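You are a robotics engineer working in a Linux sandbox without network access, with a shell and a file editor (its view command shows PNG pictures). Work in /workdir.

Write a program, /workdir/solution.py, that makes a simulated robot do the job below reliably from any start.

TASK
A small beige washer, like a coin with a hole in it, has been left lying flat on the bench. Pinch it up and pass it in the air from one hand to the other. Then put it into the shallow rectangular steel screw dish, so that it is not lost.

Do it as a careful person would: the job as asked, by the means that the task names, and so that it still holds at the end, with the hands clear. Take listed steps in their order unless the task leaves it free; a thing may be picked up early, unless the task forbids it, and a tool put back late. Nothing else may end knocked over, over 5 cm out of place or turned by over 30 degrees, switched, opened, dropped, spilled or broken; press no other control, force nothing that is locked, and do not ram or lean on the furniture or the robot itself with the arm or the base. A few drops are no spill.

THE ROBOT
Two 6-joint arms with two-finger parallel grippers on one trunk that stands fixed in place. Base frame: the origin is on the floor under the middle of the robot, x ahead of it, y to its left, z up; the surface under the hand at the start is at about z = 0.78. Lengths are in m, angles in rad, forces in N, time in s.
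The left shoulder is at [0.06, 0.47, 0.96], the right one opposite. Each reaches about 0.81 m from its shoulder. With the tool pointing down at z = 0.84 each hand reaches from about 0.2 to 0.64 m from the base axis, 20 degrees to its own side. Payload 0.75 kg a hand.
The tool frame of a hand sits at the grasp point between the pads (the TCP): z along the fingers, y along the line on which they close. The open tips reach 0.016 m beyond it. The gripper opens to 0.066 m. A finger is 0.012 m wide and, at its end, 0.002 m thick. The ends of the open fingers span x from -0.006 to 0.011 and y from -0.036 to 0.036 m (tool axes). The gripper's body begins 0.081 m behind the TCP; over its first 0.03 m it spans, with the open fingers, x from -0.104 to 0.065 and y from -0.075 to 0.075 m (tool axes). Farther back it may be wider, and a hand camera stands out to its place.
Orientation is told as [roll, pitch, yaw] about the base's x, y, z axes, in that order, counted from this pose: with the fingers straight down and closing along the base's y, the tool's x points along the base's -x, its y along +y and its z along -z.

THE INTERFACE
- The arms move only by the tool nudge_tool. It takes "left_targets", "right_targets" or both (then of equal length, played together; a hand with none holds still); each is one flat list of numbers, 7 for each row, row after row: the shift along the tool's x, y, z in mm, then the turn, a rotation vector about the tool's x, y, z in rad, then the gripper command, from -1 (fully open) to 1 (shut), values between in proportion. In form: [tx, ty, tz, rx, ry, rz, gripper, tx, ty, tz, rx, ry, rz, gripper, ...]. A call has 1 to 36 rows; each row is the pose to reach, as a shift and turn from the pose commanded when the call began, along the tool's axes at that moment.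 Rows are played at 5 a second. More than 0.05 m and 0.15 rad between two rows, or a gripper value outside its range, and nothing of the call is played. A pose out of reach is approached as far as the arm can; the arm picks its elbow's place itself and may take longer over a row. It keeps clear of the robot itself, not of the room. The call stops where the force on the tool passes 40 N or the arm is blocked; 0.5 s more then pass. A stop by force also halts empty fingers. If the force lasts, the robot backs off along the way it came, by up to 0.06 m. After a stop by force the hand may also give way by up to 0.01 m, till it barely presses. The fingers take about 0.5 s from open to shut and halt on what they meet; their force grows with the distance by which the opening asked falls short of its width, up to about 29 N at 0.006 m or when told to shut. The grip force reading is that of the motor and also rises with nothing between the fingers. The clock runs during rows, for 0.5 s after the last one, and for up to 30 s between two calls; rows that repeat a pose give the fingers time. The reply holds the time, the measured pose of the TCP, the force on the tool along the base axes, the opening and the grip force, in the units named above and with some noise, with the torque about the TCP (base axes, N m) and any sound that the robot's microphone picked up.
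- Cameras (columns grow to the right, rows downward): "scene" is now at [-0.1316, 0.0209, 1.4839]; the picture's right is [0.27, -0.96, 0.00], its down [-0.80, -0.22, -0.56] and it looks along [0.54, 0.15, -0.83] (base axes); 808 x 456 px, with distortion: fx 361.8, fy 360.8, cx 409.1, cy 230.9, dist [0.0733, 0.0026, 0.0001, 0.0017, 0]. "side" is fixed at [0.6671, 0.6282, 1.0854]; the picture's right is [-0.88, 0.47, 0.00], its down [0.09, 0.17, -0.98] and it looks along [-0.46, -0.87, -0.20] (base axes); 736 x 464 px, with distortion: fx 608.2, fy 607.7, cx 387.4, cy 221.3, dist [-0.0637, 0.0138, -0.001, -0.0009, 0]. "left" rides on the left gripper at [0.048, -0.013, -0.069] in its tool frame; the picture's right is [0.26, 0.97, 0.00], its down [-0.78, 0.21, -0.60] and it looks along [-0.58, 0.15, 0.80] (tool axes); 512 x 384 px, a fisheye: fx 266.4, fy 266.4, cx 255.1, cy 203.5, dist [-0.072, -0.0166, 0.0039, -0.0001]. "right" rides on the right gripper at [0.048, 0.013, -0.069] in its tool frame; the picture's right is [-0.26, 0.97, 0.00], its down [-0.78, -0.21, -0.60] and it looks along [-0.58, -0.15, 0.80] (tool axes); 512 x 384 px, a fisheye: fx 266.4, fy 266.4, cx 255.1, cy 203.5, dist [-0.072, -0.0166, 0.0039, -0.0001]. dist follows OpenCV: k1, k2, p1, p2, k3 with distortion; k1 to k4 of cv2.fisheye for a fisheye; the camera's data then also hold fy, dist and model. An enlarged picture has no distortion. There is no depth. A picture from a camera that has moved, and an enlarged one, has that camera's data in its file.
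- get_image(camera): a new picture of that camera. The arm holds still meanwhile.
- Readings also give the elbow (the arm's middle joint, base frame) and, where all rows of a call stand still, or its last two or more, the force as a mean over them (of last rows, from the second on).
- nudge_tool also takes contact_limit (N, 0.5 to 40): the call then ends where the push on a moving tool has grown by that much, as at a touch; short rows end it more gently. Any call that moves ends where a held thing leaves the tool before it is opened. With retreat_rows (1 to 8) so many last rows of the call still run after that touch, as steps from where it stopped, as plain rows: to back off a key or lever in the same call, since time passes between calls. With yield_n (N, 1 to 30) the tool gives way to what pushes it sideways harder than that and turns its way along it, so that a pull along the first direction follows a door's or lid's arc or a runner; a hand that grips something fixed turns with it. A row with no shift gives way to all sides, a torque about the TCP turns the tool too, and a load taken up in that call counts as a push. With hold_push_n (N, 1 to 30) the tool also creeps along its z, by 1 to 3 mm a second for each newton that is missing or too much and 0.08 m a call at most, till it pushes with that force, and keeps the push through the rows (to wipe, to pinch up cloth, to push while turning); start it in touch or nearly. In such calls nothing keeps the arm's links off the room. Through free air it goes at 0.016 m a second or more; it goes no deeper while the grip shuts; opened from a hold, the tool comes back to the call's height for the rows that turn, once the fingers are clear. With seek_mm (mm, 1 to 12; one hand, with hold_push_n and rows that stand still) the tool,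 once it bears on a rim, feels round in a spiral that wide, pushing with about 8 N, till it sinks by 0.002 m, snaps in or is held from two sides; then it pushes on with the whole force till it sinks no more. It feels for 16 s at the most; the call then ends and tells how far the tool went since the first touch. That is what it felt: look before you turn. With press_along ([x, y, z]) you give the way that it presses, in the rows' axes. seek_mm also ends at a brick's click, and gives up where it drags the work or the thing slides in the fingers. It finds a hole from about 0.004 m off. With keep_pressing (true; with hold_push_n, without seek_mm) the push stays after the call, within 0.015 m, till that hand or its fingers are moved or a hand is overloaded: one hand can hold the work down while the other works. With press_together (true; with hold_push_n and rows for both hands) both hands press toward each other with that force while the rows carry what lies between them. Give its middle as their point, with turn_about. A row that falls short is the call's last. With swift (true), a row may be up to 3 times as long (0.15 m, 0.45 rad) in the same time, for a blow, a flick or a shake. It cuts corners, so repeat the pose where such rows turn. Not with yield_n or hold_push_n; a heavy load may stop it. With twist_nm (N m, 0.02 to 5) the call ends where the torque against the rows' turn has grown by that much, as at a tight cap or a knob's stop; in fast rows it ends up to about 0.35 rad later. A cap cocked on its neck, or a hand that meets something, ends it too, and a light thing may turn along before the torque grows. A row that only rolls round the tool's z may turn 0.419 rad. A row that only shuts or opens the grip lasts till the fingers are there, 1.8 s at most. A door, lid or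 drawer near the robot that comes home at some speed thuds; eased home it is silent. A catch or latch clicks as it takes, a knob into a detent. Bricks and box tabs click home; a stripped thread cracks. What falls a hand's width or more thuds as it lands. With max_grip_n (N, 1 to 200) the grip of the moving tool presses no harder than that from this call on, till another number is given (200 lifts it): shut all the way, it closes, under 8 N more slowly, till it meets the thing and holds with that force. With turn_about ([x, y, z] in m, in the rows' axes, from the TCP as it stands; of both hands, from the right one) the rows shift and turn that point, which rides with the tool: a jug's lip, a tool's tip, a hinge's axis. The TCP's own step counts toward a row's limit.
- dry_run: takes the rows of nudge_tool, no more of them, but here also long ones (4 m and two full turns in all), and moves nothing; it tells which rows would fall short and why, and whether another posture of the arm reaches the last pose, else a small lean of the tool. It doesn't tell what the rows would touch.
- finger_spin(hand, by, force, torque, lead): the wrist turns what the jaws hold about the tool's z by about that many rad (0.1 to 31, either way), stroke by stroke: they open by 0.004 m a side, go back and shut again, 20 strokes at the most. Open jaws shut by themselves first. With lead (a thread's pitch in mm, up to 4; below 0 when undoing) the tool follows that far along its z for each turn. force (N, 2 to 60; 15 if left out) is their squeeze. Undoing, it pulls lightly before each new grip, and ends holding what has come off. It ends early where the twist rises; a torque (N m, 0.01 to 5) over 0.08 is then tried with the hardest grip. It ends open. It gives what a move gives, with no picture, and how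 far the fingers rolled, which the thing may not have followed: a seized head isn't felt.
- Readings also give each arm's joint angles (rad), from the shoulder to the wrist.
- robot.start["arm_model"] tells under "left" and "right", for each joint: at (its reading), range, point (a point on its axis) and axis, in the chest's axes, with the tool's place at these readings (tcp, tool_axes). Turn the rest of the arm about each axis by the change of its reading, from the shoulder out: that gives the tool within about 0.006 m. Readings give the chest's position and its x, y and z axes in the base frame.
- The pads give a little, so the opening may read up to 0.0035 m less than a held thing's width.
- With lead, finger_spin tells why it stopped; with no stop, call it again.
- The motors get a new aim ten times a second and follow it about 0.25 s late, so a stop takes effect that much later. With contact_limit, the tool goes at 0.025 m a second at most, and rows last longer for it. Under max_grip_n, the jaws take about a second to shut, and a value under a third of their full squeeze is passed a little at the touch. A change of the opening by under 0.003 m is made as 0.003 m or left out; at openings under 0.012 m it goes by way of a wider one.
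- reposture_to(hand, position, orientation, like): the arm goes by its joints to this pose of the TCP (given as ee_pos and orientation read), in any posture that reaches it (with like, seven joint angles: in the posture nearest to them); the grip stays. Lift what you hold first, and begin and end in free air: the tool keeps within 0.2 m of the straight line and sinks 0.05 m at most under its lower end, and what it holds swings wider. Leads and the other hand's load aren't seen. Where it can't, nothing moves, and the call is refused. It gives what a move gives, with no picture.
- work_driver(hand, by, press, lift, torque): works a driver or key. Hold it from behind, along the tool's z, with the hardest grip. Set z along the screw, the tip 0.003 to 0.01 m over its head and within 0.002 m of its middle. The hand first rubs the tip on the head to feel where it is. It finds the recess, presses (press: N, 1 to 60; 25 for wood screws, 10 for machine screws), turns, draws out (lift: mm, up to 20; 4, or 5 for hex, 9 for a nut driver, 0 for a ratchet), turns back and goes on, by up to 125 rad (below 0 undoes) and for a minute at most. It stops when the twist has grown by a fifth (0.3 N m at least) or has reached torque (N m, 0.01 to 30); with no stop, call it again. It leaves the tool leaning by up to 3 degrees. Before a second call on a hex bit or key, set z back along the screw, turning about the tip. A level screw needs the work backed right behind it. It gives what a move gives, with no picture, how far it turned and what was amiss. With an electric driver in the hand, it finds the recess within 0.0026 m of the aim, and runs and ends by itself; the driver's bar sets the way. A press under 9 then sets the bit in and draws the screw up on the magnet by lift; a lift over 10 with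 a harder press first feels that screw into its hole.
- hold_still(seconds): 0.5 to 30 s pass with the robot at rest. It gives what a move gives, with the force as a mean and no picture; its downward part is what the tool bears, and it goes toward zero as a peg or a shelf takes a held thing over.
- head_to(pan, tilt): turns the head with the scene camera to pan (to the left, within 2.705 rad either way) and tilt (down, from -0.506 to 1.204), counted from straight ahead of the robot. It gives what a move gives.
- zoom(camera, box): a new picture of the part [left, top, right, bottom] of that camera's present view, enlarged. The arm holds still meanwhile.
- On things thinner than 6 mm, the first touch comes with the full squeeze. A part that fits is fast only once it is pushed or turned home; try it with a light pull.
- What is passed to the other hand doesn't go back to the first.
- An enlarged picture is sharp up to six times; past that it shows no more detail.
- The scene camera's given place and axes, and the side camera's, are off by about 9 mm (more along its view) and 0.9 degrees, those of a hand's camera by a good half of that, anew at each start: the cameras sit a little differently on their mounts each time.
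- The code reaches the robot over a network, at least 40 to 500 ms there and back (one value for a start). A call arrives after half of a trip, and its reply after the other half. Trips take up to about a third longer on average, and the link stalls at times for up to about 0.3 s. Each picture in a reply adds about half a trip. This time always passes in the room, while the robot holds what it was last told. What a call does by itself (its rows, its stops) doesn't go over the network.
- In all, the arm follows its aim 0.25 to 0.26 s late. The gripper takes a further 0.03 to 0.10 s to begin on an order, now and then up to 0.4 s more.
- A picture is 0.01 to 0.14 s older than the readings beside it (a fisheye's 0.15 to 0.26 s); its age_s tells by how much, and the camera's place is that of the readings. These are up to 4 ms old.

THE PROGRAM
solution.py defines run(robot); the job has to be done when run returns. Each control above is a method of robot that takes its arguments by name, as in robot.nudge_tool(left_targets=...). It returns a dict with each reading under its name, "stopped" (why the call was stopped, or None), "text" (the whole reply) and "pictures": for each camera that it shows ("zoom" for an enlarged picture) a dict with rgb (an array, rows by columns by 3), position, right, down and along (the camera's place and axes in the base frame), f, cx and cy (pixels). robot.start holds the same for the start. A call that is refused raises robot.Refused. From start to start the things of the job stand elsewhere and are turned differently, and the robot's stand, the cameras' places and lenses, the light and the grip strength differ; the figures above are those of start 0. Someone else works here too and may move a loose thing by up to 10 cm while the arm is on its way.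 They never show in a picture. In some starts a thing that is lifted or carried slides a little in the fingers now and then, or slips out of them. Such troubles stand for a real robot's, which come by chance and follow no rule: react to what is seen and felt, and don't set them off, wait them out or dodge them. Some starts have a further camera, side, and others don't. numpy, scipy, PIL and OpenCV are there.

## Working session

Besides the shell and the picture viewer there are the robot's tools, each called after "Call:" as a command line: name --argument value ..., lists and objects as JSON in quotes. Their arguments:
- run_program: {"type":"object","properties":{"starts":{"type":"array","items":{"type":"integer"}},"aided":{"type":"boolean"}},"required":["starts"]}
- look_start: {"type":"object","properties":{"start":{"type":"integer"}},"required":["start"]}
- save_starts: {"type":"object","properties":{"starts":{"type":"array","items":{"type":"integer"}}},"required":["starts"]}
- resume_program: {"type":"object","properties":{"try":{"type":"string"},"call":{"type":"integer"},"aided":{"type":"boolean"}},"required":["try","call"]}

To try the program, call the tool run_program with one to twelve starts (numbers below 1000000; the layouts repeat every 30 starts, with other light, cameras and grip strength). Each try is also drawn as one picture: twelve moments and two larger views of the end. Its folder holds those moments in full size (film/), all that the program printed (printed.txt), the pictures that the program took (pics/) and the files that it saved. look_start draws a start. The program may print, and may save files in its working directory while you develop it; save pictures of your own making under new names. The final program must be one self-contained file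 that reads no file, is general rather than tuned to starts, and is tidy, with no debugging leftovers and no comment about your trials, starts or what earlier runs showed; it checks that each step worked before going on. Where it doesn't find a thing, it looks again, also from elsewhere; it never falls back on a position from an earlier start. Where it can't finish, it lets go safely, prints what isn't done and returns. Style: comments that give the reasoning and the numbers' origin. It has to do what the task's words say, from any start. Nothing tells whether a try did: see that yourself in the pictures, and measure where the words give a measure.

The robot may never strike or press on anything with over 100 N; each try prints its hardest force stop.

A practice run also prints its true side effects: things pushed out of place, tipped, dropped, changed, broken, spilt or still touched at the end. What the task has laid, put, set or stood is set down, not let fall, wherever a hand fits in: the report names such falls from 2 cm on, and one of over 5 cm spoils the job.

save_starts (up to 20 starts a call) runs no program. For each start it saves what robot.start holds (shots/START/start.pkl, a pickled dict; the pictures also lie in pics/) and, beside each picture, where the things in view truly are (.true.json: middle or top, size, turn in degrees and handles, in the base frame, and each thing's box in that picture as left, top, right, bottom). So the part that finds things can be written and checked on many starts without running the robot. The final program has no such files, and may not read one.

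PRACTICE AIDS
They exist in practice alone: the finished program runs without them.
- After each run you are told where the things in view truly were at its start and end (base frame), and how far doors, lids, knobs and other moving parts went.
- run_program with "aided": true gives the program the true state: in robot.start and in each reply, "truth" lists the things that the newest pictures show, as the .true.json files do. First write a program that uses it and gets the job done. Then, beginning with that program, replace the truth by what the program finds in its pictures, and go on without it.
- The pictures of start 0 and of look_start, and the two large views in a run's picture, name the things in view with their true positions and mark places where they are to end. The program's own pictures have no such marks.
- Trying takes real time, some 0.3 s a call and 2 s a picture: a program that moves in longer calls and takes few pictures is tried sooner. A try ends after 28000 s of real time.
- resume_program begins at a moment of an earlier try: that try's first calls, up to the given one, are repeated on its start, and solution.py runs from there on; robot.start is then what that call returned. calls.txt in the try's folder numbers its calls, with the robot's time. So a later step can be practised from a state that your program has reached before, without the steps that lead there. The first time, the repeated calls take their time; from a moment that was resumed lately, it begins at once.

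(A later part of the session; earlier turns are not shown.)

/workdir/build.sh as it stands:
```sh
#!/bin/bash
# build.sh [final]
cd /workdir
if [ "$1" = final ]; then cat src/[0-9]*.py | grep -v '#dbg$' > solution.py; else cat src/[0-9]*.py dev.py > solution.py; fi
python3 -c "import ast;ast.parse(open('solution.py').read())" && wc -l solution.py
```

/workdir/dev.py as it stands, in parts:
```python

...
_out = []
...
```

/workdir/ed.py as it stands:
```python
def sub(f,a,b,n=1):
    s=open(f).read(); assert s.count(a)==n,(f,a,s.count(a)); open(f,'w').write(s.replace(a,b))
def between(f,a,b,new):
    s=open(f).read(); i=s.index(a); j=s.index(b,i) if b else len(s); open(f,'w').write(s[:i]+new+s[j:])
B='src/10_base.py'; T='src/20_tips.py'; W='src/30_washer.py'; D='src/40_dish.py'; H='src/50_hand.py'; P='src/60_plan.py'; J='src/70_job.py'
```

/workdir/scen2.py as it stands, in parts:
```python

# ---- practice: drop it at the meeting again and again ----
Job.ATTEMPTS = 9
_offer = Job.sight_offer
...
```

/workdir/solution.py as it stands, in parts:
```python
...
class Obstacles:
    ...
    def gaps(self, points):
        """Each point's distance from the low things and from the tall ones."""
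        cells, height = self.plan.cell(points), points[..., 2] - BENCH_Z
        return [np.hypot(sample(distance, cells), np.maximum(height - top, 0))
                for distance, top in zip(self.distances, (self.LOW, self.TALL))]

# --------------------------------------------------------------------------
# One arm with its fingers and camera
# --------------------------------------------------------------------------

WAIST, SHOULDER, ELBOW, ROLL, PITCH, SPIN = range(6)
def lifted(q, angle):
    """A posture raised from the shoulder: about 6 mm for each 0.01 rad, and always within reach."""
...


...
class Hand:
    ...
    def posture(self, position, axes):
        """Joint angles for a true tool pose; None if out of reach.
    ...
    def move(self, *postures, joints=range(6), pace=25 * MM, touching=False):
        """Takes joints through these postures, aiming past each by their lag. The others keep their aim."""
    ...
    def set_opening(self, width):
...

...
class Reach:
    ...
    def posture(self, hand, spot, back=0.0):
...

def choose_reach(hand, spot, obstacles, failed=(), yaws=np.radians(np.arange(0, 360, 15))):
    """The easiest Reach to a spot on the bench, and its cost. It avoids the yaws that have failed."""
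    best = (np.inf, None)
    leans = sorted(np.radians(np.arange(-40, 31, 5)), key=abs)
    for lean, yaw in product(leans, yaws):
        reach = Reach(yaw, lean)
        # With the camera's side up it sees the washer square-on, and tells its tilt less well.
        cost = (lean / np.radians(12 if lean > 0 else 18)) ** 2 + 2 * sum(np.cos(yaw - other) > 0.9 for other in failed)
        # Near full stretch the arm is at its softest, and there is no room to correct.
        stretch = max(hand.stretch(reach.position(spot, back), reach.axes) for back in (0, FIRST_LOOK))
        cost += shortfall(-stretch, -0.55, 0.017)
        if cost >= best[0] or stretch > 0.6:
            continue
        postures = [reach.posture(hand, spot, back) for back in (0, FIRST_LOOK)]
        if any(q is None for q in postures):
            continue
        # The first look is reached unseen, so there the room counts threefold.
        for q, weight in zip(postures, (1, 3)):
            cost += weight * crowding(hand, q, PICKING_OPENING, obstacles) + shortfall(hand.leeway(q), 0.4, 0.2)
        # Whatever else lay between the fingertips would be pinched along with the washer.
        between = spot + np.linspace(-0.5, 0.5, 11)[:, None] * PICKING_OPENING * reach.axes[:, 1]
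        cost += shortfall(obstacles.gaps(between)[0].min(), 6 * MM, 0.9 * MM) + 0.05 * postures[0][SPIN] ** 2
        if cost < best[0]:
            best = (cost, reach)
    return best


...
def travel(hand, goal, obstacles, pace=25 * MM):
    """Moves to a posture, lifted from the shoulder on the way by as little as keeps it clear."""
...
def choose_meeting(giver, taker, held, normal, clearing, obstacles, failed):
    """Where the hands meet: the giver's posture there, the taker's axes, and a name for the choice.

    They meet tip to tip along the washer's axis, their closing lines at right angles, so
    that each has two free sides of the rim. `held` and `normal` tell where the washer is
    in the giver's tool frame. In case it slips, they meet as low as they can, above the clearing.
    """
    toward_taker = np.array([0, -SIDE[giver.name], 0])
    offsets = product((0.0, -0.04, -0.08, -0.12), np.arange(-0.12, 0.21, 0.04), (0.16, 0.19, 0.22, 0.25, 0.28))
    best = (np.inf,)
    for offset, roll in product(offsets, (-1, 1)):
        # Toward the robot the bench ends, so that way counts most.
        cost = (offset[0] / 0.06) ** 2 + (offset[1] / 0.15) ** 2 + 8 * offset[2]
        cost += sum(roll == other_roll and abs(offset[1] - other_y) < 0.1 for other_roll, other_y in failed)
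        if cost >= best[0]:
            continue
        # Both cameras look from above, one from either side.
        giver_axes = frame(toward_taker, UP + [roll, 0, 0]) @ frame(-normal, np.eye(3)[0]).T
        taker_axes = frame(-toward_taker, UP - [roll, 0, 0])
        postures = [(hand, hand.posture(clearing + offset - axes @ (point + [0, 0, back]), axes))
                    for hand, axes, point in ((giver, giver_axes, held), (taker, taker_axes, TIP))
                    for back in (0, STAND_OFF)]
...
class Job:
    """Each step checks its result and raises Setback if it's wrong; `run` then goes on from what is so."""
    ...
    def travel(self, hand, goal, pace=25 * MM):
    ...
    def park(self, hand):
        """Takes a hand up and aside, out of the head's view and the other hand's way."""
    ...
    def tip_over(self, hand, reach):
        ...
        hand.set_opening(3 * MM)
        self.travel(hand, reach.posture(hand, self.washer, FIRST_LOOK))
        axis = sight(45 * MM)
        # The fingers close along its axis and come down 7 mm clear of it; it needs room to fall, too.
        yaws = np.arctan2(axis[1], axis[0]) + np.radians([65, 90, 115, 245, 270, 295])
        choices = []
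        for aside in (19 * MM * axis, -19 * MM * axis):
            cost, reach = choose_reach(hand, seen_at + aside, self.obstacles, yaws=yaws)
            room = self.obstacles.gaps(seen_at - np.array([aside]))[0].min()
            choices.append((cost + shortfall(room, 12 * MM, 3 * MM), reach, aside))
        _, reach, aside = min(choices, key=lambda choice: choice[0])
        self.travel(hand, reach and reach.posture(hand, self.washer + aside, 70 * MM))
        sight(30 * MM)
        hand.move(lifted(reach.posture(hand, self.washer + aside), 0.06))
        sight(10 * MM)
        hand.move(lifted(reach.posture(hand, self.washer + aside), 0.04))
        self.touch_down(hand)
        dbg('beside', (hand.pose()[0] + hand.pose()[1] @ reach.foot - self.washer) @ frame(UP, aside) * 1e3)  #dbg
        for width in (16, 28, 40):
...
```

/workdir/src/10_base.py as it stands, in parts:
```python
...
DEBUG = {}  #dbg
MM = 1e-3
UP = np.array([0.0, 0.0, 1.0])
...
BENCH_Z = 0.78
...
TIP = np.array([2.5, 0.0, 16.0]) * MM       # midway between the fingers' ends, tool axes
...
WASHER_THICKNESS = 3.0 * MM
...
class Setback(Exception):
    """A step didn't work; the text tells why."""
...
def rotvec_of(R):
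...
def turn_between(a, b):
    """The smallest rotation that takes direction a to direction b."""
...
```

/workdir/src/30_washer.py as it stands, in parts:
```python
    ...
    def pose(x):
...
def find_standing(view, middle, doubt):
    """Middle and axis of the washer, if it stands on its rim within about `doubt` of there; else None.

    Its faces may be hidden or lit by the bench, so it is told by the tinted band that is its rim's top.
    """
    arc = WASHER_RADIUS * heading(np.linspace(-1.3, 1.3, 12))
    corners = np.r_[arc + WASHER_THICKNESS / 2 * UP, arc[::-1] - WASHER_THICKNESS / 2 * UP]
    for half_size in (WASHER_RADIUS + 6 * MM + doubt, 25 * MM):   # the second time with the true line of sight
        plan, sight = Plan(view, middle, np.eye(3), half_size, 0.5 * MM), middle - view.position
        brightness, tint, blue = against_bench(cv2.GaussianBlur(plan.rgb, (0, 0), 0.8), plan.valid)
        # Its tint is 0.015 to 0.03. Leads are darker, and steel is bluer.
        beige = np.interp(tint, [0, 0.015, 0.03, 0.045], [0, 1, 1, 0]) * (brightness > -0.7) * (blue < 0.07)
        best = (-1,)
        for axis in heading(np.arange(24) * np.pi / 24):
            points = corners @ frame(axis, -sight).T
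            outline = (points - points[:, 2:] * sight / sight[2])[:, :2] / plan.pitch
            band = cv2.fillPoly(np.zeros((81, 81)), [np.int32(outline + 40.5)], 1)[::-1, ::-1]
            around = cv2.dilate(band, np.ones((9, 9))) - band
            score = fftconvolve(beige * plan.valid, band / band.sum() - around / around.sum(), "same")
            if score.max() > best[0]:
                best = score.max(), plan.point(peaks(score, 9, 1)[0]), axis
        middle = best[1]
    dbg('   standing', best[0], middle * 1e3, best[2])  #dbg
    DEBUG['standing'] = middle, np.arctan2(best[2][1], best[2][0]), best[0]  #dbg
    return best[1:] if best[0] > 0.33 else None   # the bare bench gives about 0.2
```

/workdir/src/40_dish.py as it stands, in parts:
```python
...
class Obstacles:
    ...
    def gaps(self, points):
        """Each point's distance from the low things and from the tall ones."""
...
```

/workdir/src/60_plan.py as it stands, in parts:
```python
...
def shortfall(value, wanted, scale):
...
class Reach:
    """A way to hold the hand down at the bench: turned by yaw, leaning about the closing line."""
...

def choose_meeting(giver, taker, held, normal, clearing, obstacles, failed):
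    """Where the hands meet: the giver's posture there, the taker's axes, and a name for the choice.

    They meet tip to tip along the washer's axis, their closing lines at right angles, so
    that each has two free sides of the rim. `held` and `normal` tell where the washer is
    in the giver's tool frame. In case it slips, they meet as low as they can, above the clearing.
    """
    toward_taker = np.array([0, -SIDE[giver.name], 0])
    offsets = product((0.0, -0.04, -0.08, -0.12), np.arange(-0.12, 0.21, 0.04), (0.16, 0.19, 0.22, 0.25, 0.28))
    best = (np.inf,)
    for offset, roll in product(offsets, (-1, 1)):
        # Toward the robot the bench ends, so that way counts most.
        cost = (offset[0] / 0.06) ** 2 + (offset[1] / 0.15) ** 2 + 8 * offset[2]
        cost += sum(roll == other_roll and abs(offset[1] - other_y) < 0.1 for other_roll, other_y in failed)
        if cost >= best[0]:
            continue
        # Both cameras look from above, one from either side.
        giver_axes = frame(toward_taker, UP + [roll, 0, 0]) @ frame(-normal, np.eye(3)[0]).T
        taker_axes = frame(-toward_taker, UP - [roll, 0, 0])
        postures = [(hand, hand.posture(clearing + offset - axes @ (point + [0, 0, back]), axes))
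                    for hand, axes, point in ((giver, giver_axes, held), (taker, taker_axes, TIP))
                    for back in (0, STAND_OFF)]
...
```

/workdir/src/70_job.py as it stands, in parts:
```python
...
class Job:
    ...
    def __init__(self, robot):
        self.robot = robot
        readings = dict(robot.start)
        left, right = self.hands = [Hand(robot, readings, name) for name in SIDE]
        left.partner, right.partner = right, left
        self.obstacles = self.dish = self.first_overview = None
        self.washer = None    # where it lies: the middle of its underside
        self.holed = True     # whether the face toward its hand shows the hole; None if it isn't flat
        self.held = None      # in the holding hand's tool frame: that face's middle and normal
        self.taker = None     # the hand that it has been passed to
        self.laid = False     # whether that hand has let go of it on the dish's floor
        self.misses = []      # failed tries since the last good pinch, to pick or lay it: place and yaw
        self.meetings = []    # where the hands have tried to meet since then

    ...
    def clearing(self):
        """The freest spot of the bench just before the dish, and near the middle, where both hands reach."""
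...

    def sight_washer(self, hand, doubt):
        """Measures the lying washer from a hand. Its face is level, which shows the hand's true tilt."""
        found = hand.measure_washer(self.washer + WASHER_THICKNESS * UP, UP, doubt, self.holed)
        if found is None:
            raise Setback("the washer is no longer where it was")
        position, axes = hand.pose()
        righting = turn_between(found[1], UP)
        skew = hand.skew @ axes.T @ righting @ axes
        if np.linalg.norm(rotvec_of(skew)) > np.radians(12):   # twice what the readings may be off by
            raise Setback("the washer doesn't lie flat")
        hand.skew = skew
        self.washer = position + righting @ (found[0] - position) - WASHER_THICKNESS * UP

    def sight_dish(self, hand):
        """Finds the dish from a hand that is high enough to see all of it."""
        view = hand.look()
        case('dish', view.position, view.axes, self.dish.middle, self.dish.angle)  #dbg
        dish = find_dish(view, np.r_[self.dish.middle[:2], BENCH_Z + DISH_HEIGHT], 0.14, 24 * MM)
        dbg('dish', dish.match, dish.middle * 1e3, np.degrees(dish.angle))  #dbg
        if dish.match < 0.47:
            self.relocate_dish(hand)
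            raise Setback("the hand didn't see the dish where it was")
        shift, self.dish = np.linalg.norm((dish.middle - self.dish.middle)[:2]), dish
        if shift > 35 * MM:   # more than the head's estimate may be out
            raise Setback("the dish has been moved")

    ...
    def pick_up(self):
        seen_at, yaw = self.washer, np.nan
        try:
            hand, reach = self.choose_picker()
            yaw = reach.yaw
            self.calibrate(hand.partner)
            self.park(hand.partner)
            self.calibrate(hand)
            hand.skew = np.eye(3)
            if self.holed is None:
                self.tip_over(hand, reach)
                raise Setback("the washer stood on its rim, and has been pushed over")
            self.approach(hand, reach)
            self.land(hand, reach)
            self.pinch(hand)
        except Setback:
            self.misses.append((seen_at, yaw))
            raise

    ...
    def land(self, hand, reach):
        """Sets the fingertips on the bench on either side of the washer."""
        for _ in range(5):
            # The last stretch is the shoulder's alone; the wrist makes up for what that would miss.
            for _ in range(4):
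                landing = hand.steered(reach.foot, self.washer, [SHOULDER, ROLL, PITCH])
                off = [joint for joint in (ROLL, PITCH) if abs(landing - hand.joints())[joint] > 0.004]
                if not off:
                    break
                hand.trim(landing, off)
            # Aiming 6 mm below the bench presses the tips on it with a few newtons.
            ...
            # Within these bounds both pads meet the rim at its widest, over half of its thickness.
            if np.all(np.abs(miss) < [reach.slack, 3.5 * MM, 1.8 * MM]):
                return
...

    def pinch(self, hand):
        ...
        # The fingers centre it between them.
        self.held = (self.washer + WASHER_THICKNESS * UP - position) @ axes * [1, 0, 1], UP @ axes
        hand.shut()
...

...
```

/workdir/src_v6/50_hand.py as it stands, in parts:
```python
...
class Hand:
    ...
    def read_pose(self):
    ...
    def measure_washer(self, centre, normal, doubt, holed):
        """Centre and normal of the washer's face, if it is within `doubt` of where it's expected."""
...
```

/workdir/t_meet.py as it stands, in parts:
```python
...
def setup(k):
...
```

View /workdir/v/a.png

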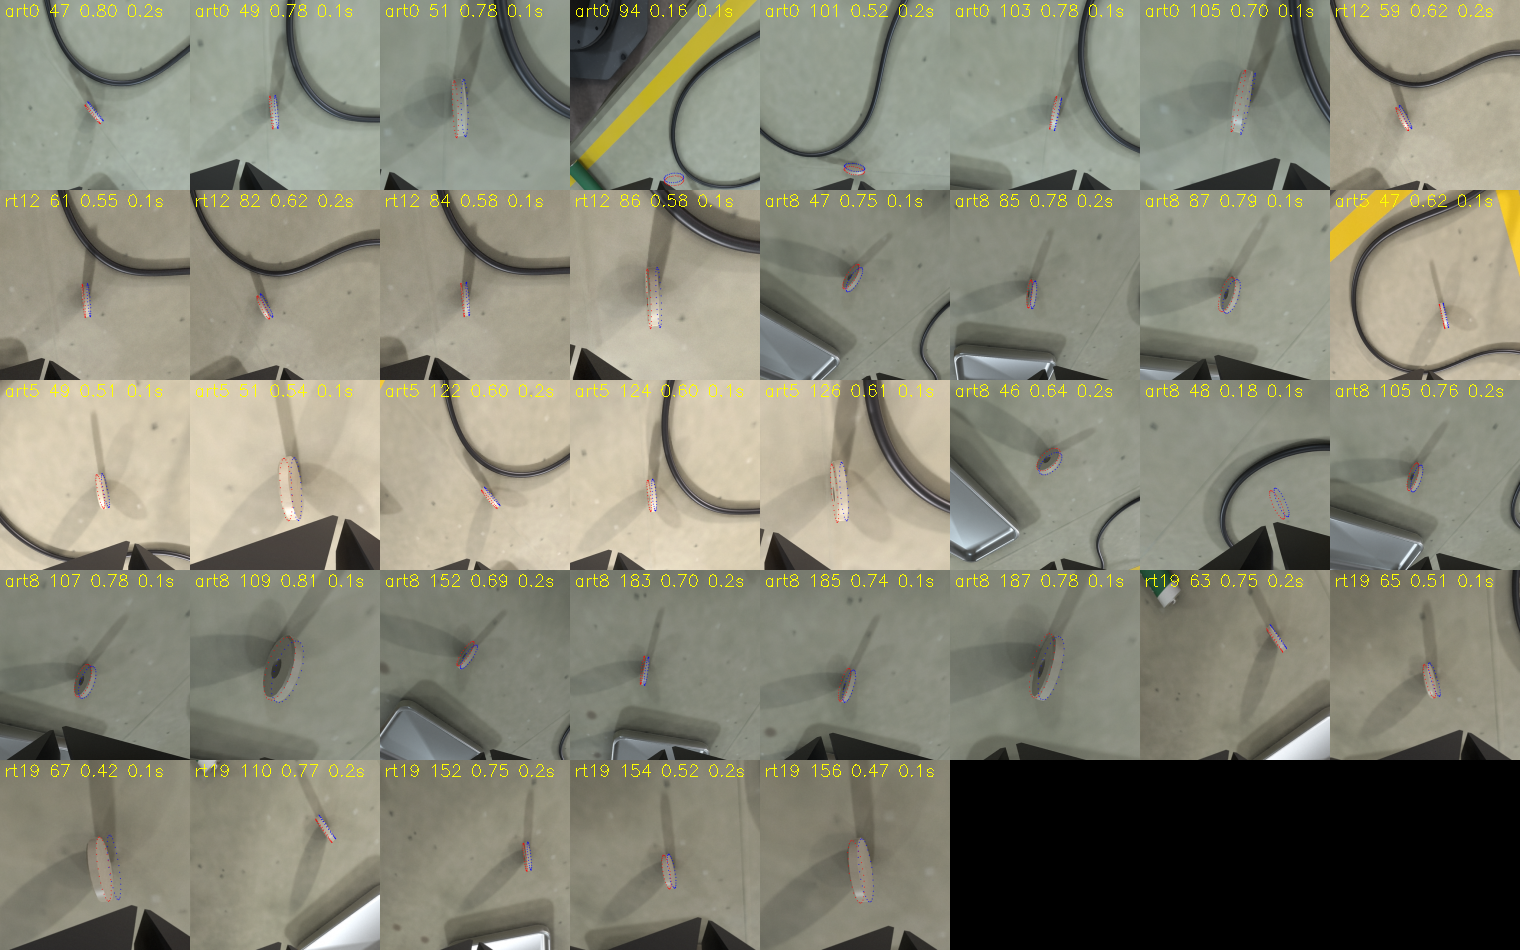

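```bash
cd /workdir; python3 - <<'E'
from ed import *
sub(W,'''[0, 0.015, 0.03, 0.045], [0, 1, 1, 0]) * (brightness > -0.7)''','''[0.005, 0.015, 0.03, 0.04], [0, 1, 1, 0]) * (brightness > -0.4)''')
sub(W,'''   # the bare bench gives about 0.2''','''   # it gives over 0.45, the bare bench under 0.25''')
between(J,'''    def sight_washer(self, hand, doubt):''','''    def sight_dish(self, hand):''','''    def sight_washer(self, hand, doubt):
        """Measures the lying washer from a hand. Its face is level as a rule, which shows the hand's true tilt."""
        found = hand.measure_washer(self.washer + WASHER_THICKNESS * self.normal, self.normal, doubt, self.holed)
        if found is None:
            raise Setback("the washer is no longer where it was")
        (position, axes), read_axes = hand.pose(), hand.read_pose()[1]
        face, normal = (found[0] - position) @ axes, found[1] @ axes
        skew = turn_between(normal, UP @ read_axes)
        # If that is more than the readings may be off by, it leans on something, such as a lead.
        hand.skew = skew if np.linalg.norm(rotvec_of(skew)) < np.radians(7) else np.eye(3)
        axes = hand.pose()[1]
        self.washer, self.normal = position + axes @ (face - WASHER_THICKNESS * normal), axes @ normal

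''')
sub(J,'''        self.washer = None    # where it lies: the middle of its underside
''','''        self.washer = None    # where it lies: the middle of its underside
        self.normal = UP      # of its face there
''')
sub(J,'''            hand.skew = np.eye(3)
            if self.holed is None:''','''            hand.skew, self.normal = np.eye(3), UP
            if self.holed is None:''')
sub(J,'''            if np.all(np.abs(miss) < [reach.slack, 3.5 * MM, 1.8 * MM]):''','''            if abs(miss[0]) < reach.slack and abs(miss[1]) < 3.5 * MM and -1.8 * MM < miss[2] < 5 * MM:''')
sub(J,'''        self.held = (self.washer + WASHER_THICKNESS * UP - position) @ axes * [1, 0, 1], UP @ axes''','''        self.held = (self.washer + WASHER_THICKNESS * self.normal - position) @ axes * [1, 0, 1], self.normal @ axes''')
E
cat t_meet.py; cat t_meet2.py
```

```text
from lib import *
S=pickle.load(open('surveys.pkl','rb'))
class R: pass
def setup(k):
    run,pic,st=S[k]; v=View(pic); r=R(); r.start=st; J=Job(r)
    J.dish=find_dish(v, SEARCH_MIDDLE + DISH_HEIGHT * UP, 0.26); J.washer=max(washer_candidates(v),key=lambda w:w[0])[1]
    J.obstacles=Obstacles(v,J.dish,J.washer); return J
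if __name__=='__main__':
    print([(k,round(setup(k).obstacles.front_edge,3),round(setup(k).dish.middle[0]-setup(k).obstacles.front_edge,3)) for k in (0,3,4,8,10,11,12,15,25,27)])
    J=setup(int(sys.argv[1])); ob=J.obstacles; print(J.hands[0].limits, 'front',ob.front_edge,'dish',J.dish.middle)
    lean=np.radians(-15); held=TIP+[0,0,-2.8e-3]; normal=UP@Reach(0,lean).axes
    for giver in J.hands:
        taker=giver.partner
        for yaw in (-10,0,10,20):
            toward=turn(np.radians(yaw)*-UP)@np.array([0,-SIDE[giver.name],0]); side=turn(np.radians(yaw)*-UP)[:,0]
            for dx in (0.09,0.14):
                out=[]
                for height in (0.16,0.2,0.24,0.28):
                    best=(99,0,0,None)
                    for y,roll in product(np.arange(-0.08,0.21,0.04),(-1,1)):
                        place=np.array([ob.front_edge+dx,y,BENCH_Z+height])
                        ga=frame(toward,UP+roll*side)@frame(-normal,np.eye(3)[0]).T; ta=frame(-toward,UP-roll*side)
                        ps=[(h,h.posture(place-a@(p+[0,0,b]),a)) for h,a,p in((giver,ga,held),(taker,ta,TIP)) for b in(0,STAND_OFF)]
                        if any(q is None for _,q in ps): continue
                        c=[sum(crowding(h,q,TAKING_OPENING,ob) for h,q in ps),sum(shortfall(h.leeway(q),0.6,0.2) for h,q in ps),sum(shortfall(q[PITCH],0.7,0.2) for h,q in ps)]
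                        if sum(c)<best[0]: best=(sum(c),y,roll,np.round(c,1))
                    out.append('h%.2f y%.2f r%d %s'%(height,best[1],best[2],best[3]))
                print(giver.name,'yaw',yaw,'dx',dx,' | '.join(out),flush=True)
from t_meet import *
for k in map(int,sys.argv[1:]):
    J=setup(k); ob=J.obstacles
    clearing=J.clearing()
    for giver in J.hands:
      for lean in (-5,-25):
        held=TIP+[0,0,-2.8e-3]; normal=UP@Reach(0,np.radians(lean)).axes
        taker=giver.partner
        for h in J.hands:
            q=h.posture(np.array([0.25, 0.3 * SIDE[h.name], 1.1]), FINGERS_DOWN); h.joints=(lambda q: lambda: q)(q)
        t=time.time(); q,ax,_=choose_meeting(giver,taker,held,normal,clearing,ob,[]); t=time.time()-t
        def end(h,w): p,a=h.forward(w[-1],TIP)[:2]; return '%d %s tilt %.0f'%(len(w),p-BENCH_Z*UP,np.degrees(np.arccos(min(1,-a[2,2]))))
        w=way_down(giver,q,clearing+0.07*UP,ob)
        qt=taker.posture(giver.forward(q,held)[0]-ax@TIP,ax); w2=way_down(taker,qt,clearing+0.11*UP,ob)
        print(k,giver.name[0],lean,'clear',clearing[:2],*DEBUG['meeting'][:3],np.array(DEBUG['meeting'][3]),'%.1fs'%t,'| giver',end(giver,w),'| taker',end(taker,w2),flush=True)
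```

```bash
cd /workdir; cat > t_meet4.py <<'E'
from t_meet import *
src=open('src/60_plan.py').read(); fn=src[src.index('def choose_meeting'):]
import lib
V={'now':fn,
 'land':fn.replace("(0.16, 0.19, 0.22, 0.25, 0.28)","np.arange(0.19, 0.35, 0.03)").replace("np.arange(-0.12, 0.21, 0.04)","np.arange(-0.12, 0.21, 0.02)").replace("        cost += sum(roll ==","        cost += shortfall(obstacles.gaps((clearing + offset * np.array([1, 1, 0]))[None])[0][0], 45 * MM, 30 * MM)\n        cost += sum(roll ==")}
for k in (0,3,5,8,10,12,15,19,25,27):
    J=setup(k); ob=J.obstacles; clearing=J.clearing()
    for giver in J.hands:
        held=TIP+[0,0,-2.8e-3]; normal=UP@Reach(0,np.radians(-5)).axes; out=[]
        for name,f in V.items():
            exec(f,lib.__dict__); t=time.time(); lib.choose_meeting(giver,giver.partner,held,normal,clearing,ob,[]); t=time.time()-t
            c,p,r,_=DEBUG['meeting']; out.append('%s c%.1f %s r%d gap %.0f %.1fs'%(name,c,np.round(p,2),r,1e3*ob.gaps(np.array([[p[0],p[1],BENCH_Z]]))[0][0],t))
        print(k,giver.name[0],clearing[:2],' | '.join(out),flush=True)
E
python3 t_meet4.py
```

```text
0 l [0.38 0.  ] now c2.5 [0.38 0.08 0.28] r-1 gap 15 1.8s | land c2.6 [0.38 0.04 0.31] r-1 gap 52 1.4s
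0 r [0.38 0.  ] now c2.5 [0.38 0.08 0.28] r-1 gap 15 2.0s | land c2.5 [0.38 0.   0.31] r-1 gap 55 2.0s
3 l [0.39 0.  ] now c2.5 [0.39 0.08 0.28] r-1 gap 26 2.2s | land c2.6 [0.39 0.06 0.31] r-1 gap 44 2.6s
3 r [0.39 0.  ] now c2.9 [0.39 0.12 0.28] r1 gap 5 2.7s | land c2.5 [0.39 0.   0.31] r-1 gap 60 2.2s
5 l [0.4 0. ] now c2.5 [0.4  0.08 0.28] r-1 gap 23 1.1s | land c2.4 [0.4  0.06 0.28] r-1 gap 40 1.4s
5 r [0.4 0. ] now c2.5 [0.4  0.08 0.28] r-1 gap 23 1.2s | land c2.5 [0.4  0.   0.31] r-1 gap 64 1.2s
8 l [0.38 0.08] now c2.7 [0.38 0.16 0.28] r-1 gap 5 1.5s | land c2.6 [0.38 0.12 0.31] r-1 gap 41 1.4s
8 r [0.38 0.08] now c2.8 [0.34 0.12 0.28] r1 gap 35 1.6s | land c2.5 [0.38 0.08 0.31] r-1 gap 61 1.3s
10 l [0.46 0.04] now c3.1 [0.42 0.12 0.28] r-1 gap 22 2.1s | land c2.7 [0.46 0.04 0.34] r-1 gap 56 2.0s
10 r [0.46 0.04] now c2.9 [0.42 0.08 0.28] r1 gap 32 2.3s | land c2.5 [0.46 0.04 0.31] r-1 gap 56 2.0s
12 l [ 0.33 -0.02] now c2.5 [0.33 0.06 0.28] r-1 gap 5 1.3s | land c2.6 [0.33 0.02 0.31] r-1 gap 39 1.6s
12 r [ 0.33 -0.02] now c2.5 [0.33 0.06 0.28] r-1 gap 5 1.3s | land c2.5 [ 0.33 -0.02  0.31] r-1 gap 63 1.4s
15 l [ 0.35 -0.04] now c2.4 [0.35 0.   0.28] r-1 gap 41 1.6s | land c2.4 [0.35 0.   0.28] r-1 gap 41 2.1s
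15 r [ 0.35 -0.04] now c2.8 [0.31 0.   0.28] r1 gap 32 2.4s | land c2.5 [ 0.35 -0.04  0.31] r-1 gap 66 1.7s
19 l [0.4 0. ] now c2.5 [0.4  0.08 0.28] r-1 gap 14 1.6s | land c2.7 [0.4  0.   0.34] r-1 gap 59 1.9s
19 r [0.4 0. ] now c2.5 [0.4  0.08 0.28] r-1 gap 14 2.0s | land c2.5 [0.4  0.   0.31] r-1 gap 59 2.1s
25 l [0.43 0.  ] now c2.5 [0.43 0.08 0.28] r-1 gap 18 1.4s | land c2.5 [0.43 0.06 0.28] r1 gap 36 1.3s
25 r [0.43 0.  ] now c2.5 [0.43 0.08 0.28] r-1 gap 18 1.1s | land c2.5 [0.43 0.   0.31] r-1 gap 57 1.1s
27 l [0.36 0.02] now c2.7 [0.36 0.1  0.28] r-1 gap 12 1.8s | land c2.6 [0.36 0.06 0.31] r-1 gap 46 2.5s
27 r [0.36 0.02] now c2.8 [0.32 0.06 0.28] r1 gap 38 2.9s | land c2.5 [0.36 0.02 0.31] r-1 gap 64 2.1s
```

```bash
cd /workdir; python3 - <<'E'
from ed import *
sub(D,'''                for distance, top in zip(self.distances, (self.LOW, self.TALL))]
''','''                for distance, top in zip(self.distances, (self.LOW, self.TALL))]

    def room(self, spots):
        """How near a low thing comes to a spot on the bench, or to any of several."""
        return self.gaps(np.atleast_2d(spots))[0].min()
''')
sub(P,'''obstacles.gaps(between)[0].min()''','''obstacles.room(between)''')
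sub(J,'''            room = self.obstacles.gaps(seen_at - np.array([aside]))[0].min()
            choices.append((cost + shortfall(room, 12 * MM, 3 * MM), reach, aside))
''','''            choices.append((cost + shortfall(self.obstacles.room(seen_at - aside), 12 * MM, 3 * MM), reach, aside))
''')
sub(P,'''    offsets = product((0.0, -0.04, -0.08, -0.12), np.arange(-0.12, 0.21, 0.04), (0.16, 0.19, 0.22, 0.25, 0.28))
''','''    offsets = np.array([*product((0, -0.04, -0.08), np.arange(-0.12, 0.21, 0.02), np.arange(0.19, 0.35, 0.03))])
''')
sub(P,'''        cost += sum(roll == other_roll''','''        cost += shortfall(obstacles.room(clearing + offset * [1, 1, 0]), 45 * MM, 30 * MM)
        cost += sum(roll == other_roll''')
sub(P,'''they meet as low as they can, above the clearing.''','''they meet low and above free bench.''')
E
./build.sh; cat scen2.py >> solution.py; sed -i 's/Job.ATTEMPTS = 9/Job.ATTEMPTS = 10/' solution.py
cat >> solution.py <<'E'
# the first drop falls on the lead
_cm = choose_meeting
def choose_meeting(giver, taker, held, normal, clearing, obstacles, failed):
    return _cm(giver, taker, held, normal, clearing, obstacles, failed)
E
```

```text
1535 solution.py
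```

Call:
run_program --starts '[12,5,27,15]'

```text
start 12: the program ran to its end; ended at 310 s after 165 calls; force stops 0; side effects: floor washer was dropped, not set down; picture: runs/028_start12/film.png
truly, at the start (base frame, m): washer middle [0.31, -0.192, 0.781], turned 170.0 degrees; screw dish top [0.44, -0.05, 0.783], turned -90.0 degrees; fume fan plug middle [0.39, -0.453, 0.88], turned 180.0 degrees; fan rotor middle [0.347, -0.31, 0.885], turned to -0.0 degrees (shut 0.0, open 360.0); black test lead middle [0.299, 0.139, 0.789]; fume fan middle [0.35, -0.31, 0.867], turned -90.0 degrees; battery middle [0.25, -0.038, 0.787], turned -10.0 degrees; screw dish middle [0.44, -0.05, 0.787], turned -90.0 degrees; fume fan cord middle [0.379, -0.42, 0.802]; voltage dial middle [0.506, -0.328, 0.813], turned to 0.0 degrees (shut 0.0, open 270.0); bench power supply plug middle [0.62, -0.453, 0.88], turned 180.0 degrees; black test probe middle [0.461, 0.21, 0.785], turned -148.0 degrees; battery middle [0.25, -0.112, 0.787], turned 5.0 degrees; bench power supply middle [0.572, -0.31, 0.835], turned -90.0 degrees; bench power supply switch middle [0.514, -0.274, 0.814], turned to -12.0 degrees (shut -12.0, open 12.0); pliers middle [0.557, 0.085, 0.788], turned -98.0 degrees
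truly, at the end (base frame, m): washer middle [0.44, -0.046, 0.785], turned 38.0 degrees; screw dish top [0.438, -0.047, 0.783], turned -90.0 degrees; fan rotor middle [0.347, -0.31, 0.885], turned to -0.0 degrees (shut 0.0, open 360.0); fume fan middle [0.35, -0.31, 0.867], turned -90.0 degrees; black meter plug middle [0.288, 0.308, 0.812], turned -84.0 degrees; red meter plug middle [0.301, 0.309, 0.812], turned -84.0 degrees; fume fan plug middle [0.39, -0.453, 0.88], turned 180.0 degrees; fume fan switch middle [0.309, -0.265, 0.802], turned to -12.0 degrees (shut -12.0, open 12.0); multimeter dial middle [0.331, 0.338, 0.81], turned to 0.0 degrees (shut 0.0, open 324.0); red test lead middle [0.267, 0.269, 0.793]; red test probe middle [0.341, 0.385, 0.81], turned -91.0 degrees; multimeter middle [0.336, 0.339, 0.794], turned -84.0 degrees; plastic chip middle [0.267, 0.386, 0.781], turned -90.0 degrees; scorched fuse middle [0.271, -0.18, 0.783], turned -60.0 degrees; fume fan cord middle [0.379, -0.42, 0.802]; black test lead middle [0.299, 0.139, 0.789]
truly, parts that move: fan rotor turns from 0 (shut) to 360 (open) degrees: -0 at the start, -0 to -0 on the way, -0 at the end; voltage dial turns from 0 (shut) to 270 (open) degrees: 0 at the start, 0 to 0 on the way, 0 at the end; bench power supply switch turns from -12 (shut) to 12 (open) degrees: -12 at the start, -12 to -12 on the way, -12 at the end; multimeter dial turns from 0 (shut) to 324 (open) degrees: 0 at the start, 0 to 0 on the way, 0 at the end; fume fan switch turns from -12 (shut) to 12 (open) degrees: -12 at the start, -12 to -12 on the way, -12 at the end; lighter lever slides from 0 (shut) to 3 (open) mm: -0 at the start, -0 to -0 on the way, -0 at the end; soldering station switch turns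 from -12 (shut) to 12 (open) degrees: -12 at the start, -12 to -12 on the way, -12 at the end
Setback: drop right [0.36 0.   1.12].
 moved [-3. 38.]
Setback: drop left [0.36 0.02 1.09].
 moved [16. 23.]
Setback: the washer stood on its rim, and has been pushed over.
Done: the washer was passed from hand to hand and lies in the dish.

start 5: the program ran to its end; ended at 367 s after 176 calls; force stops 0; side effects: floor washer was dropped, not set down; picture: runs/028_start5/film.png
truly, at the start (base frame, m): washer middle [0.468, -0.11, 0.781], turned 157.0 degrees; screw dish top [0.49, 0.0, 0.783], turned -90.0 degrees; black test lead middle [0.349, 0.189, 0.789]; fan rotor middle [0.397, -0.26, 0.885], turned to -0.0 degrees (shut 0.0, open 360.0); battery middle [0.3, 0.012, 0.787], turned -10.0 degrees; black test probe middle [0.511, 0.26, 0.785], turned -148.0 degrees; fork terminal middle [0.46, 0.292, 0.785], turned -90.0 degrees; screw dish middle [0.49, 0.0, 0.787], turned -90.0 degrees; red test lead middle [0.317, 0.319, 0.793]; fume fan middle [0.4, -0.26, 0.867], turned -90.0 degrees; red meter plug middle [0.351, 0.359, 0.812], turned -84.0 degrees; black meter plug middle [0.338, 0.358, 0.812], turned -84.0 degrees; pliers middle [0.607, 0.135, 0.788], turned -98.0 degrees; fume fan switch middle [0.359, -0.215, 0.802], turned to -12.0 degrees (shut -12.0, open 12.0); battery middle [0.3, -0.062, 0.787], turned 5.0 degrees; multimeter dial middle [0.381, 0.388, 0.81], turned to 0.0 degrees (shut 0.0, open 324.0)
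truly, at the end (base frame, m): washer middle [0.493, -0.004, 0.785], turned -148.0 degrees; screw dish top [0.49, -0.001, 0.783], turned -90.0 degrees; fan rotor middle [0.397, -0.26, 0.885], turned to -0.0 degrees (shut 0.0, open 360.0); black meter plug middle [0.338, 0.358, 0.812], turned -84.0 degrees; red meter plug middle [0.351, 0.359, 0.812], turned -84.0 degrees; fume fan middle [0.4, -0.26, 0.867], turned -90.0 degrees; fume fan plug middle [0.44, -0.403, 0.88], turned 180.0 degrees; red test lead middle [0.317, 0.319, 0.793]; multimeter dial middle [0.381, 0.388, 0.81], turned to 0.0 degrees (shut 0.0, open 324.0); fume fan switch middle [0.359, -0.215, 0.802], turned to -12.0 degrees (shut -12.0, open 12.0); black test lead middle [0.349, 0.189, 0.789]; red test probe middle [0.391, 0.435, 0.81], turned -91.0 degrees; multimeter middle [0.386, 0.389, 0.794], turned -84.0 degrees; fume fan cord middle [0.429, -0.37, 0.802]; scorched fuse middle [0.321, -0.13, 0.783], turned -60.0 degrees; fork terminal middle [0.46, 0.292, 0.785], turned -90.0 degrees
truly, parts that move: fan rotor turns from 0 (shut) to 360 (open) degrees: -0 at the start, -0 to -0 on the way, -0 at the end; fume fan switch turns from -12 (shut) to 12 (open) degrees: -12 at the start, -12 to -12 on the way, -12 at the end; multimeter dial turns from 0 (shut) to 324 (open) degrees: 0 at the start, 0 to 0 on the way, 0 at the end; bench power supply switch turns from -12 (shut) to 12 (open) degrees: -12 at the start, -12 to -12 on the way, -12 at the end; voltage dial turns from 0 (shut) to 270 (open) degrees: 0 at the start, 0 to 0 on the way, 0 at the end; temperature dial turns from 0 (shut) to 270 (open) degrees: 0 at the start, 0 to 0 on the way, 0 at the end; soldering station switch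 turns from -12 (shut) to 12 (open) degrees: -12 at the start, -12 to -12 on the way, -12 at the end
Setback: drop right [0.37 0.04 1.09].
 moved [ -0. -10.]
Setback: the washer stood on its rim, and has been pushed over.
Setback: drop left [ 0.37 -0.    1.12].
 moved [-64. -22.]
Setback: the washer stood on its rim, and has been pushed over.
Done: the washer was passed from hand to hand and lies in the dish.

start 27: the program ran to its end; ended at 344 s after 187 calls; force stops 0; side effects: floor washer was dropped, not set down; picture: runs/028_start27/film.png
truly, at the start (base frame, m): washer middle [0.32, -0.132, 0.781], turned -12.0 degrees; screw dish top [0.44, 0.0, 0.783], turned -90.0 degrees; fan rotor middle [0.347, -0.26, 0.885], turned to -0.0 degrees (shut 0.0, open 360.0); battery middle [0.25, 0.012, 0.787], turned -10.0 degrees; fume fan middle [0.35, -0.26, 0.867], turned -90.0 degrees; screw dish middle [0.44, 0.0, 0.787], turned -90.0 degrees; black test lead middle [0.299, 0.189, 0.789]; battery middle [0.25, -0.062, 0.787], turned 5.0 degrees; fume fan plug middle [0.39, -0.403, 0.88], turned 180.0 degrees; fume fan switch middle [0.309, -0.215, 0.802], turned to -12.0 degrees (shut -12.0, open 12.0); scorched fuse middle [0.271, -0.13, 0.783], turned -60.0 degrees; pliers middle [0.557, 0.135, 0.788], turned -98.0 degrees; black test probe middle [0.461, 0.26, 0.785], turned -148.0 degrees; bench power supply switch middle [0.514, -0.224, 0.814], turned to -12.0 degrees (shut -12.0, open 12.0); voltage dial middle [0.506, -0.278, 0.813], turned to 0.0 degrees (shut 0.0, open 270.0); fume fan cord middle [0.379, -0.37, 0.802]
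truly, at the end (base frame, m): washer middle [0.446, 0.007, 0.785], turned -62.0 degrees; screw dish top [0.44, 0.0, 0.783], turned -90.0 degrees; fan rotor middle [0.347, -0.26, 0.885], turned to -0.0 degrees (shut 0.0, open 360.0); fume fan plug middle [0.39, -0.403, 0.88], turned 180.0 degrees; fume fan middle [0.35, -0.26, 0.867], turned -90.0 degrees; black meter plug middle [0.288, 0.358, 0.812], turned -84.0 degrees; red meter plug middle [0.301, 0.359, 0.812], turned -84.0 degrees; red test lead middle [0.267, 0.319, 0.793]; multimeter dial middle [0.331, 0.388, 0.81], turned to 0.0 degrees (shut 0.0, open 324.0); fume fan switch middle [0.309, -0.215, 0.802], turned to -12.0 degrees (shut -12.0, open 12.0); red test probe middle [0.341, 0.435, 0.81], turned -91.0 degrees; multimeter middle [0.336, 0.389, 0.794], turned -84.0 degrees; black test lead middle [0.299, 0.189, 0.789]; fume fan cord middle [0.379, -0.37, 0.802]; fork terminal middle [0.41, 0.292, 0.785], turned -90.0 degrees; scorched fuse middle [0.271, -0.13, 0.783], turned -60.0 degrees
truly, parts that move: fan rotor turns from 0 (shut) to 360 (open) degrees: -0 at the start, -0 to -0 on the way, -0 at the end; fume fan switch turns from -12 (shut) to 12 (open) degrees: -12 at the start, -12 to -12 on the way, -12 at the end; bench power supply switch turns from -12 (shut) to 12 (open) degrees: -12 at the start, -12 to -12 on the way, -12 at the end; voltage dial turns from 0 (shut) to 270 (open) degrees: 0 at the start, 0 to 0 on the way, 0 at the end; multimeter dial turns from 0 (shut) to 324 (open) degrees: 0 at the start, 0 to 0 on the way, 0 at the end; soldering station switch turns from -12 (shut) to 12 (open) degrees: -12 at the start, -12 to -12 on the way, -12 at the end
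Setback: the washer is no longer where it was.
Setback: drop right [0.32 0.14 1.12].
 moved [20.  7.]
Setback: the washer stood on its rim, and has been pushed over.
Setback: drop left [0.36 0.06 1.09].
 moved [44. 11.]
Setback: the washer stood on its rim, and has been pushed over.
Done: the washer was passed from hand to hand and lies in the dish.

start 15: the program ran to its end; ended at 376 s after 178 calls; force stops 0; side effects: floor washer was dropped, not set down; picture: runs/028_start15/film.png
truly, at the start (base frame, m): washer middle [0.318, -0.05, 0.781], turned 161.0 degrees; screw dish top [0.44, -0.05, 0.783], turned -90.0 degrees; fan rotor middle [0.347, -0.31, 0.885], turned to -0.0 degrees (shut 0.0, open 360.0); black test lead middle [0.299, 0.139, 0.789]; fume fan middle [0.35, -0.31, 0.867], turned -90.0 degrees; battery middle [0.25, -0.038, 0.787], turned -10.0 degrees; screw dish middle [0.44, -0.05, 0.787], turned -90.0 degrees; fume fan switch middle [0.309, -0.265, 0.802], turned to -12.0 degrees (shut -12.0, open 12.0); black test probe middle [0.461, 0.21, 0.785], turned -148.0 degrees; fork terminal middle [0.41, 0.242, 0.785], turned -90.0 degrees; fume fan plug middle [0.39, -0.453, 0.88], turned -180.0 degrees; scorched fuse middle [0.271, -0.18, 0.783], turned -60.0 degrees; battery middle [0.25, -0.112, 0.787], turned 5.0 degrees; bench power supply switch middle [0.514, -0.274, 0.814], turned to -12.0 degrees (shut -12.0, open 12.0); red test lead middle [0.267, 0.269, 0.793]; pliers middle [0.557, 0.085, 0.788], turned -98.0 degrees
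truly, at the end (base frame, m): washer middle [0.431, -0.039, 0.785], turned 5.0 degrees; screw dish top [0.439, -0.048, 0.783], turned -90.0 degrees; fan rotor middle [0.347, -0.31, 0.885], turned to -0.0 degrees (shut 0.0, open 360.0); fume fan middle [0.35, -0.31, 0.867], turned -90.0 degrees; black meter plug middle [0.288, 0.308, 0.812], turned -84.0 degrees; red meter plug middle [0.301, 0.309, 0.812], turned -84.0 degrees; fume fan plug middle [0.39, -0.453, 0.88], turned -180.0 degrees; fume fan switch middle [0.309, -0.265, 0.802], turned to -12.0 degrees (shut -12.0, open 12.0); multimeter dial middle [0.331, 0.338, 0.81], turned to 0.0 degrees (shut 0.0, open 324.0); red test lead middle [0.267, 0.269, 0.793]; red test probe middle [0.341, 0.385, 0.81], turned -91.0 degrees; multimeter middle [0.336, 0.339, 0.794], turned -84.0 degrees; scorched fuse middle [0.271, -0.18, 0.783], turned -60.0 degrees; fume fan cord middle [0.379, -0.42, 0.802]; black test lead middle [0.299, 0.139, 0.789]; fork terminal middle [0.41, 0.242, 0.785], turned -90.0 degrees
truly, parts that move: fan rotor turns from 0 (shut) to 360 (open) degrees: -0 at the start, -0 to -0 on the way, -0 at the end; fume fan switch turns from -12 (shut) to 12 (open) degrees: -12 at the start, -12 to -12 on the way, -12 at the end; bench power supply switch turns from -12 (shut) to 12 (open) degrees: -12 at the start, -12 to -12 on the way, -12 at the end; voltage dial turns from 0 (shut) to 270 (open) degrees: 0 at the start, 0 to 0 on the way, 0 at the end; multimeter dial turns from 0 (shut) to 324 (open) degrees: 0 at the start, 0 to 0 on the way, 0 at the end; soldering station switch turns from -12 (shut) to 12 (open) degrees: -12 at the start, -12 to -12 on the way, -12 at the end
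Setback: drop left [0.35 0.02 1.06].
 moved [55. -0.]
Setback: drop left [ 0.35 -0.01  1.09].
 moved [41.  9.]
Setback: the washer stood on its rim, and has been pushed over.
Setback: the left arm didn't finish its move (stopped in row 13 (left hand): the held thing left the tool; the commanded pose is now the measured one).
Done: the washer was passed from hand to hand and lies in the dish.
```

```bash
cd /workdir; cat > scen3.py <<'E'

# ---- practice: lay it on the lead ----
_pass = Job.pass_over
def pass_over(self, giver, taker):
    self.drops = getattr(self, 'drops', 0) + 1
    if self.drops > 1: return _pass(self, giver, taker)
    if self.flip: _pass(self, giver, taker); giver = taker; self.taker = None
    spot = np.array([0.385, 0.092, BENCH_Z])
    reach = choose_reach(giver, spot - [0, 0.03, 0], self.obstacles, yaws=np.radians([90, 270, 285, 75]))[1]
    self.park(giver.partner)
    self.travel(giver, reach.posture(giver, spot, 50 * MM))
    giver.move(lifted(reach.posture(giver, spot), 0.012))
    giver.set_opening(26 * MM)
    raise Setback('laid on the lead')
Job.pass_over = pass_over
_init = Job.__init__
def init(self, robot):
    _init(self, robot); self.flip = int(robot.start['left_ee_pos'][0] * 1e4) % 2
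Job.__init__ = init
E
./build.sh; cat scen3.py >> solution.py
```

```text
1535 solution.py
```

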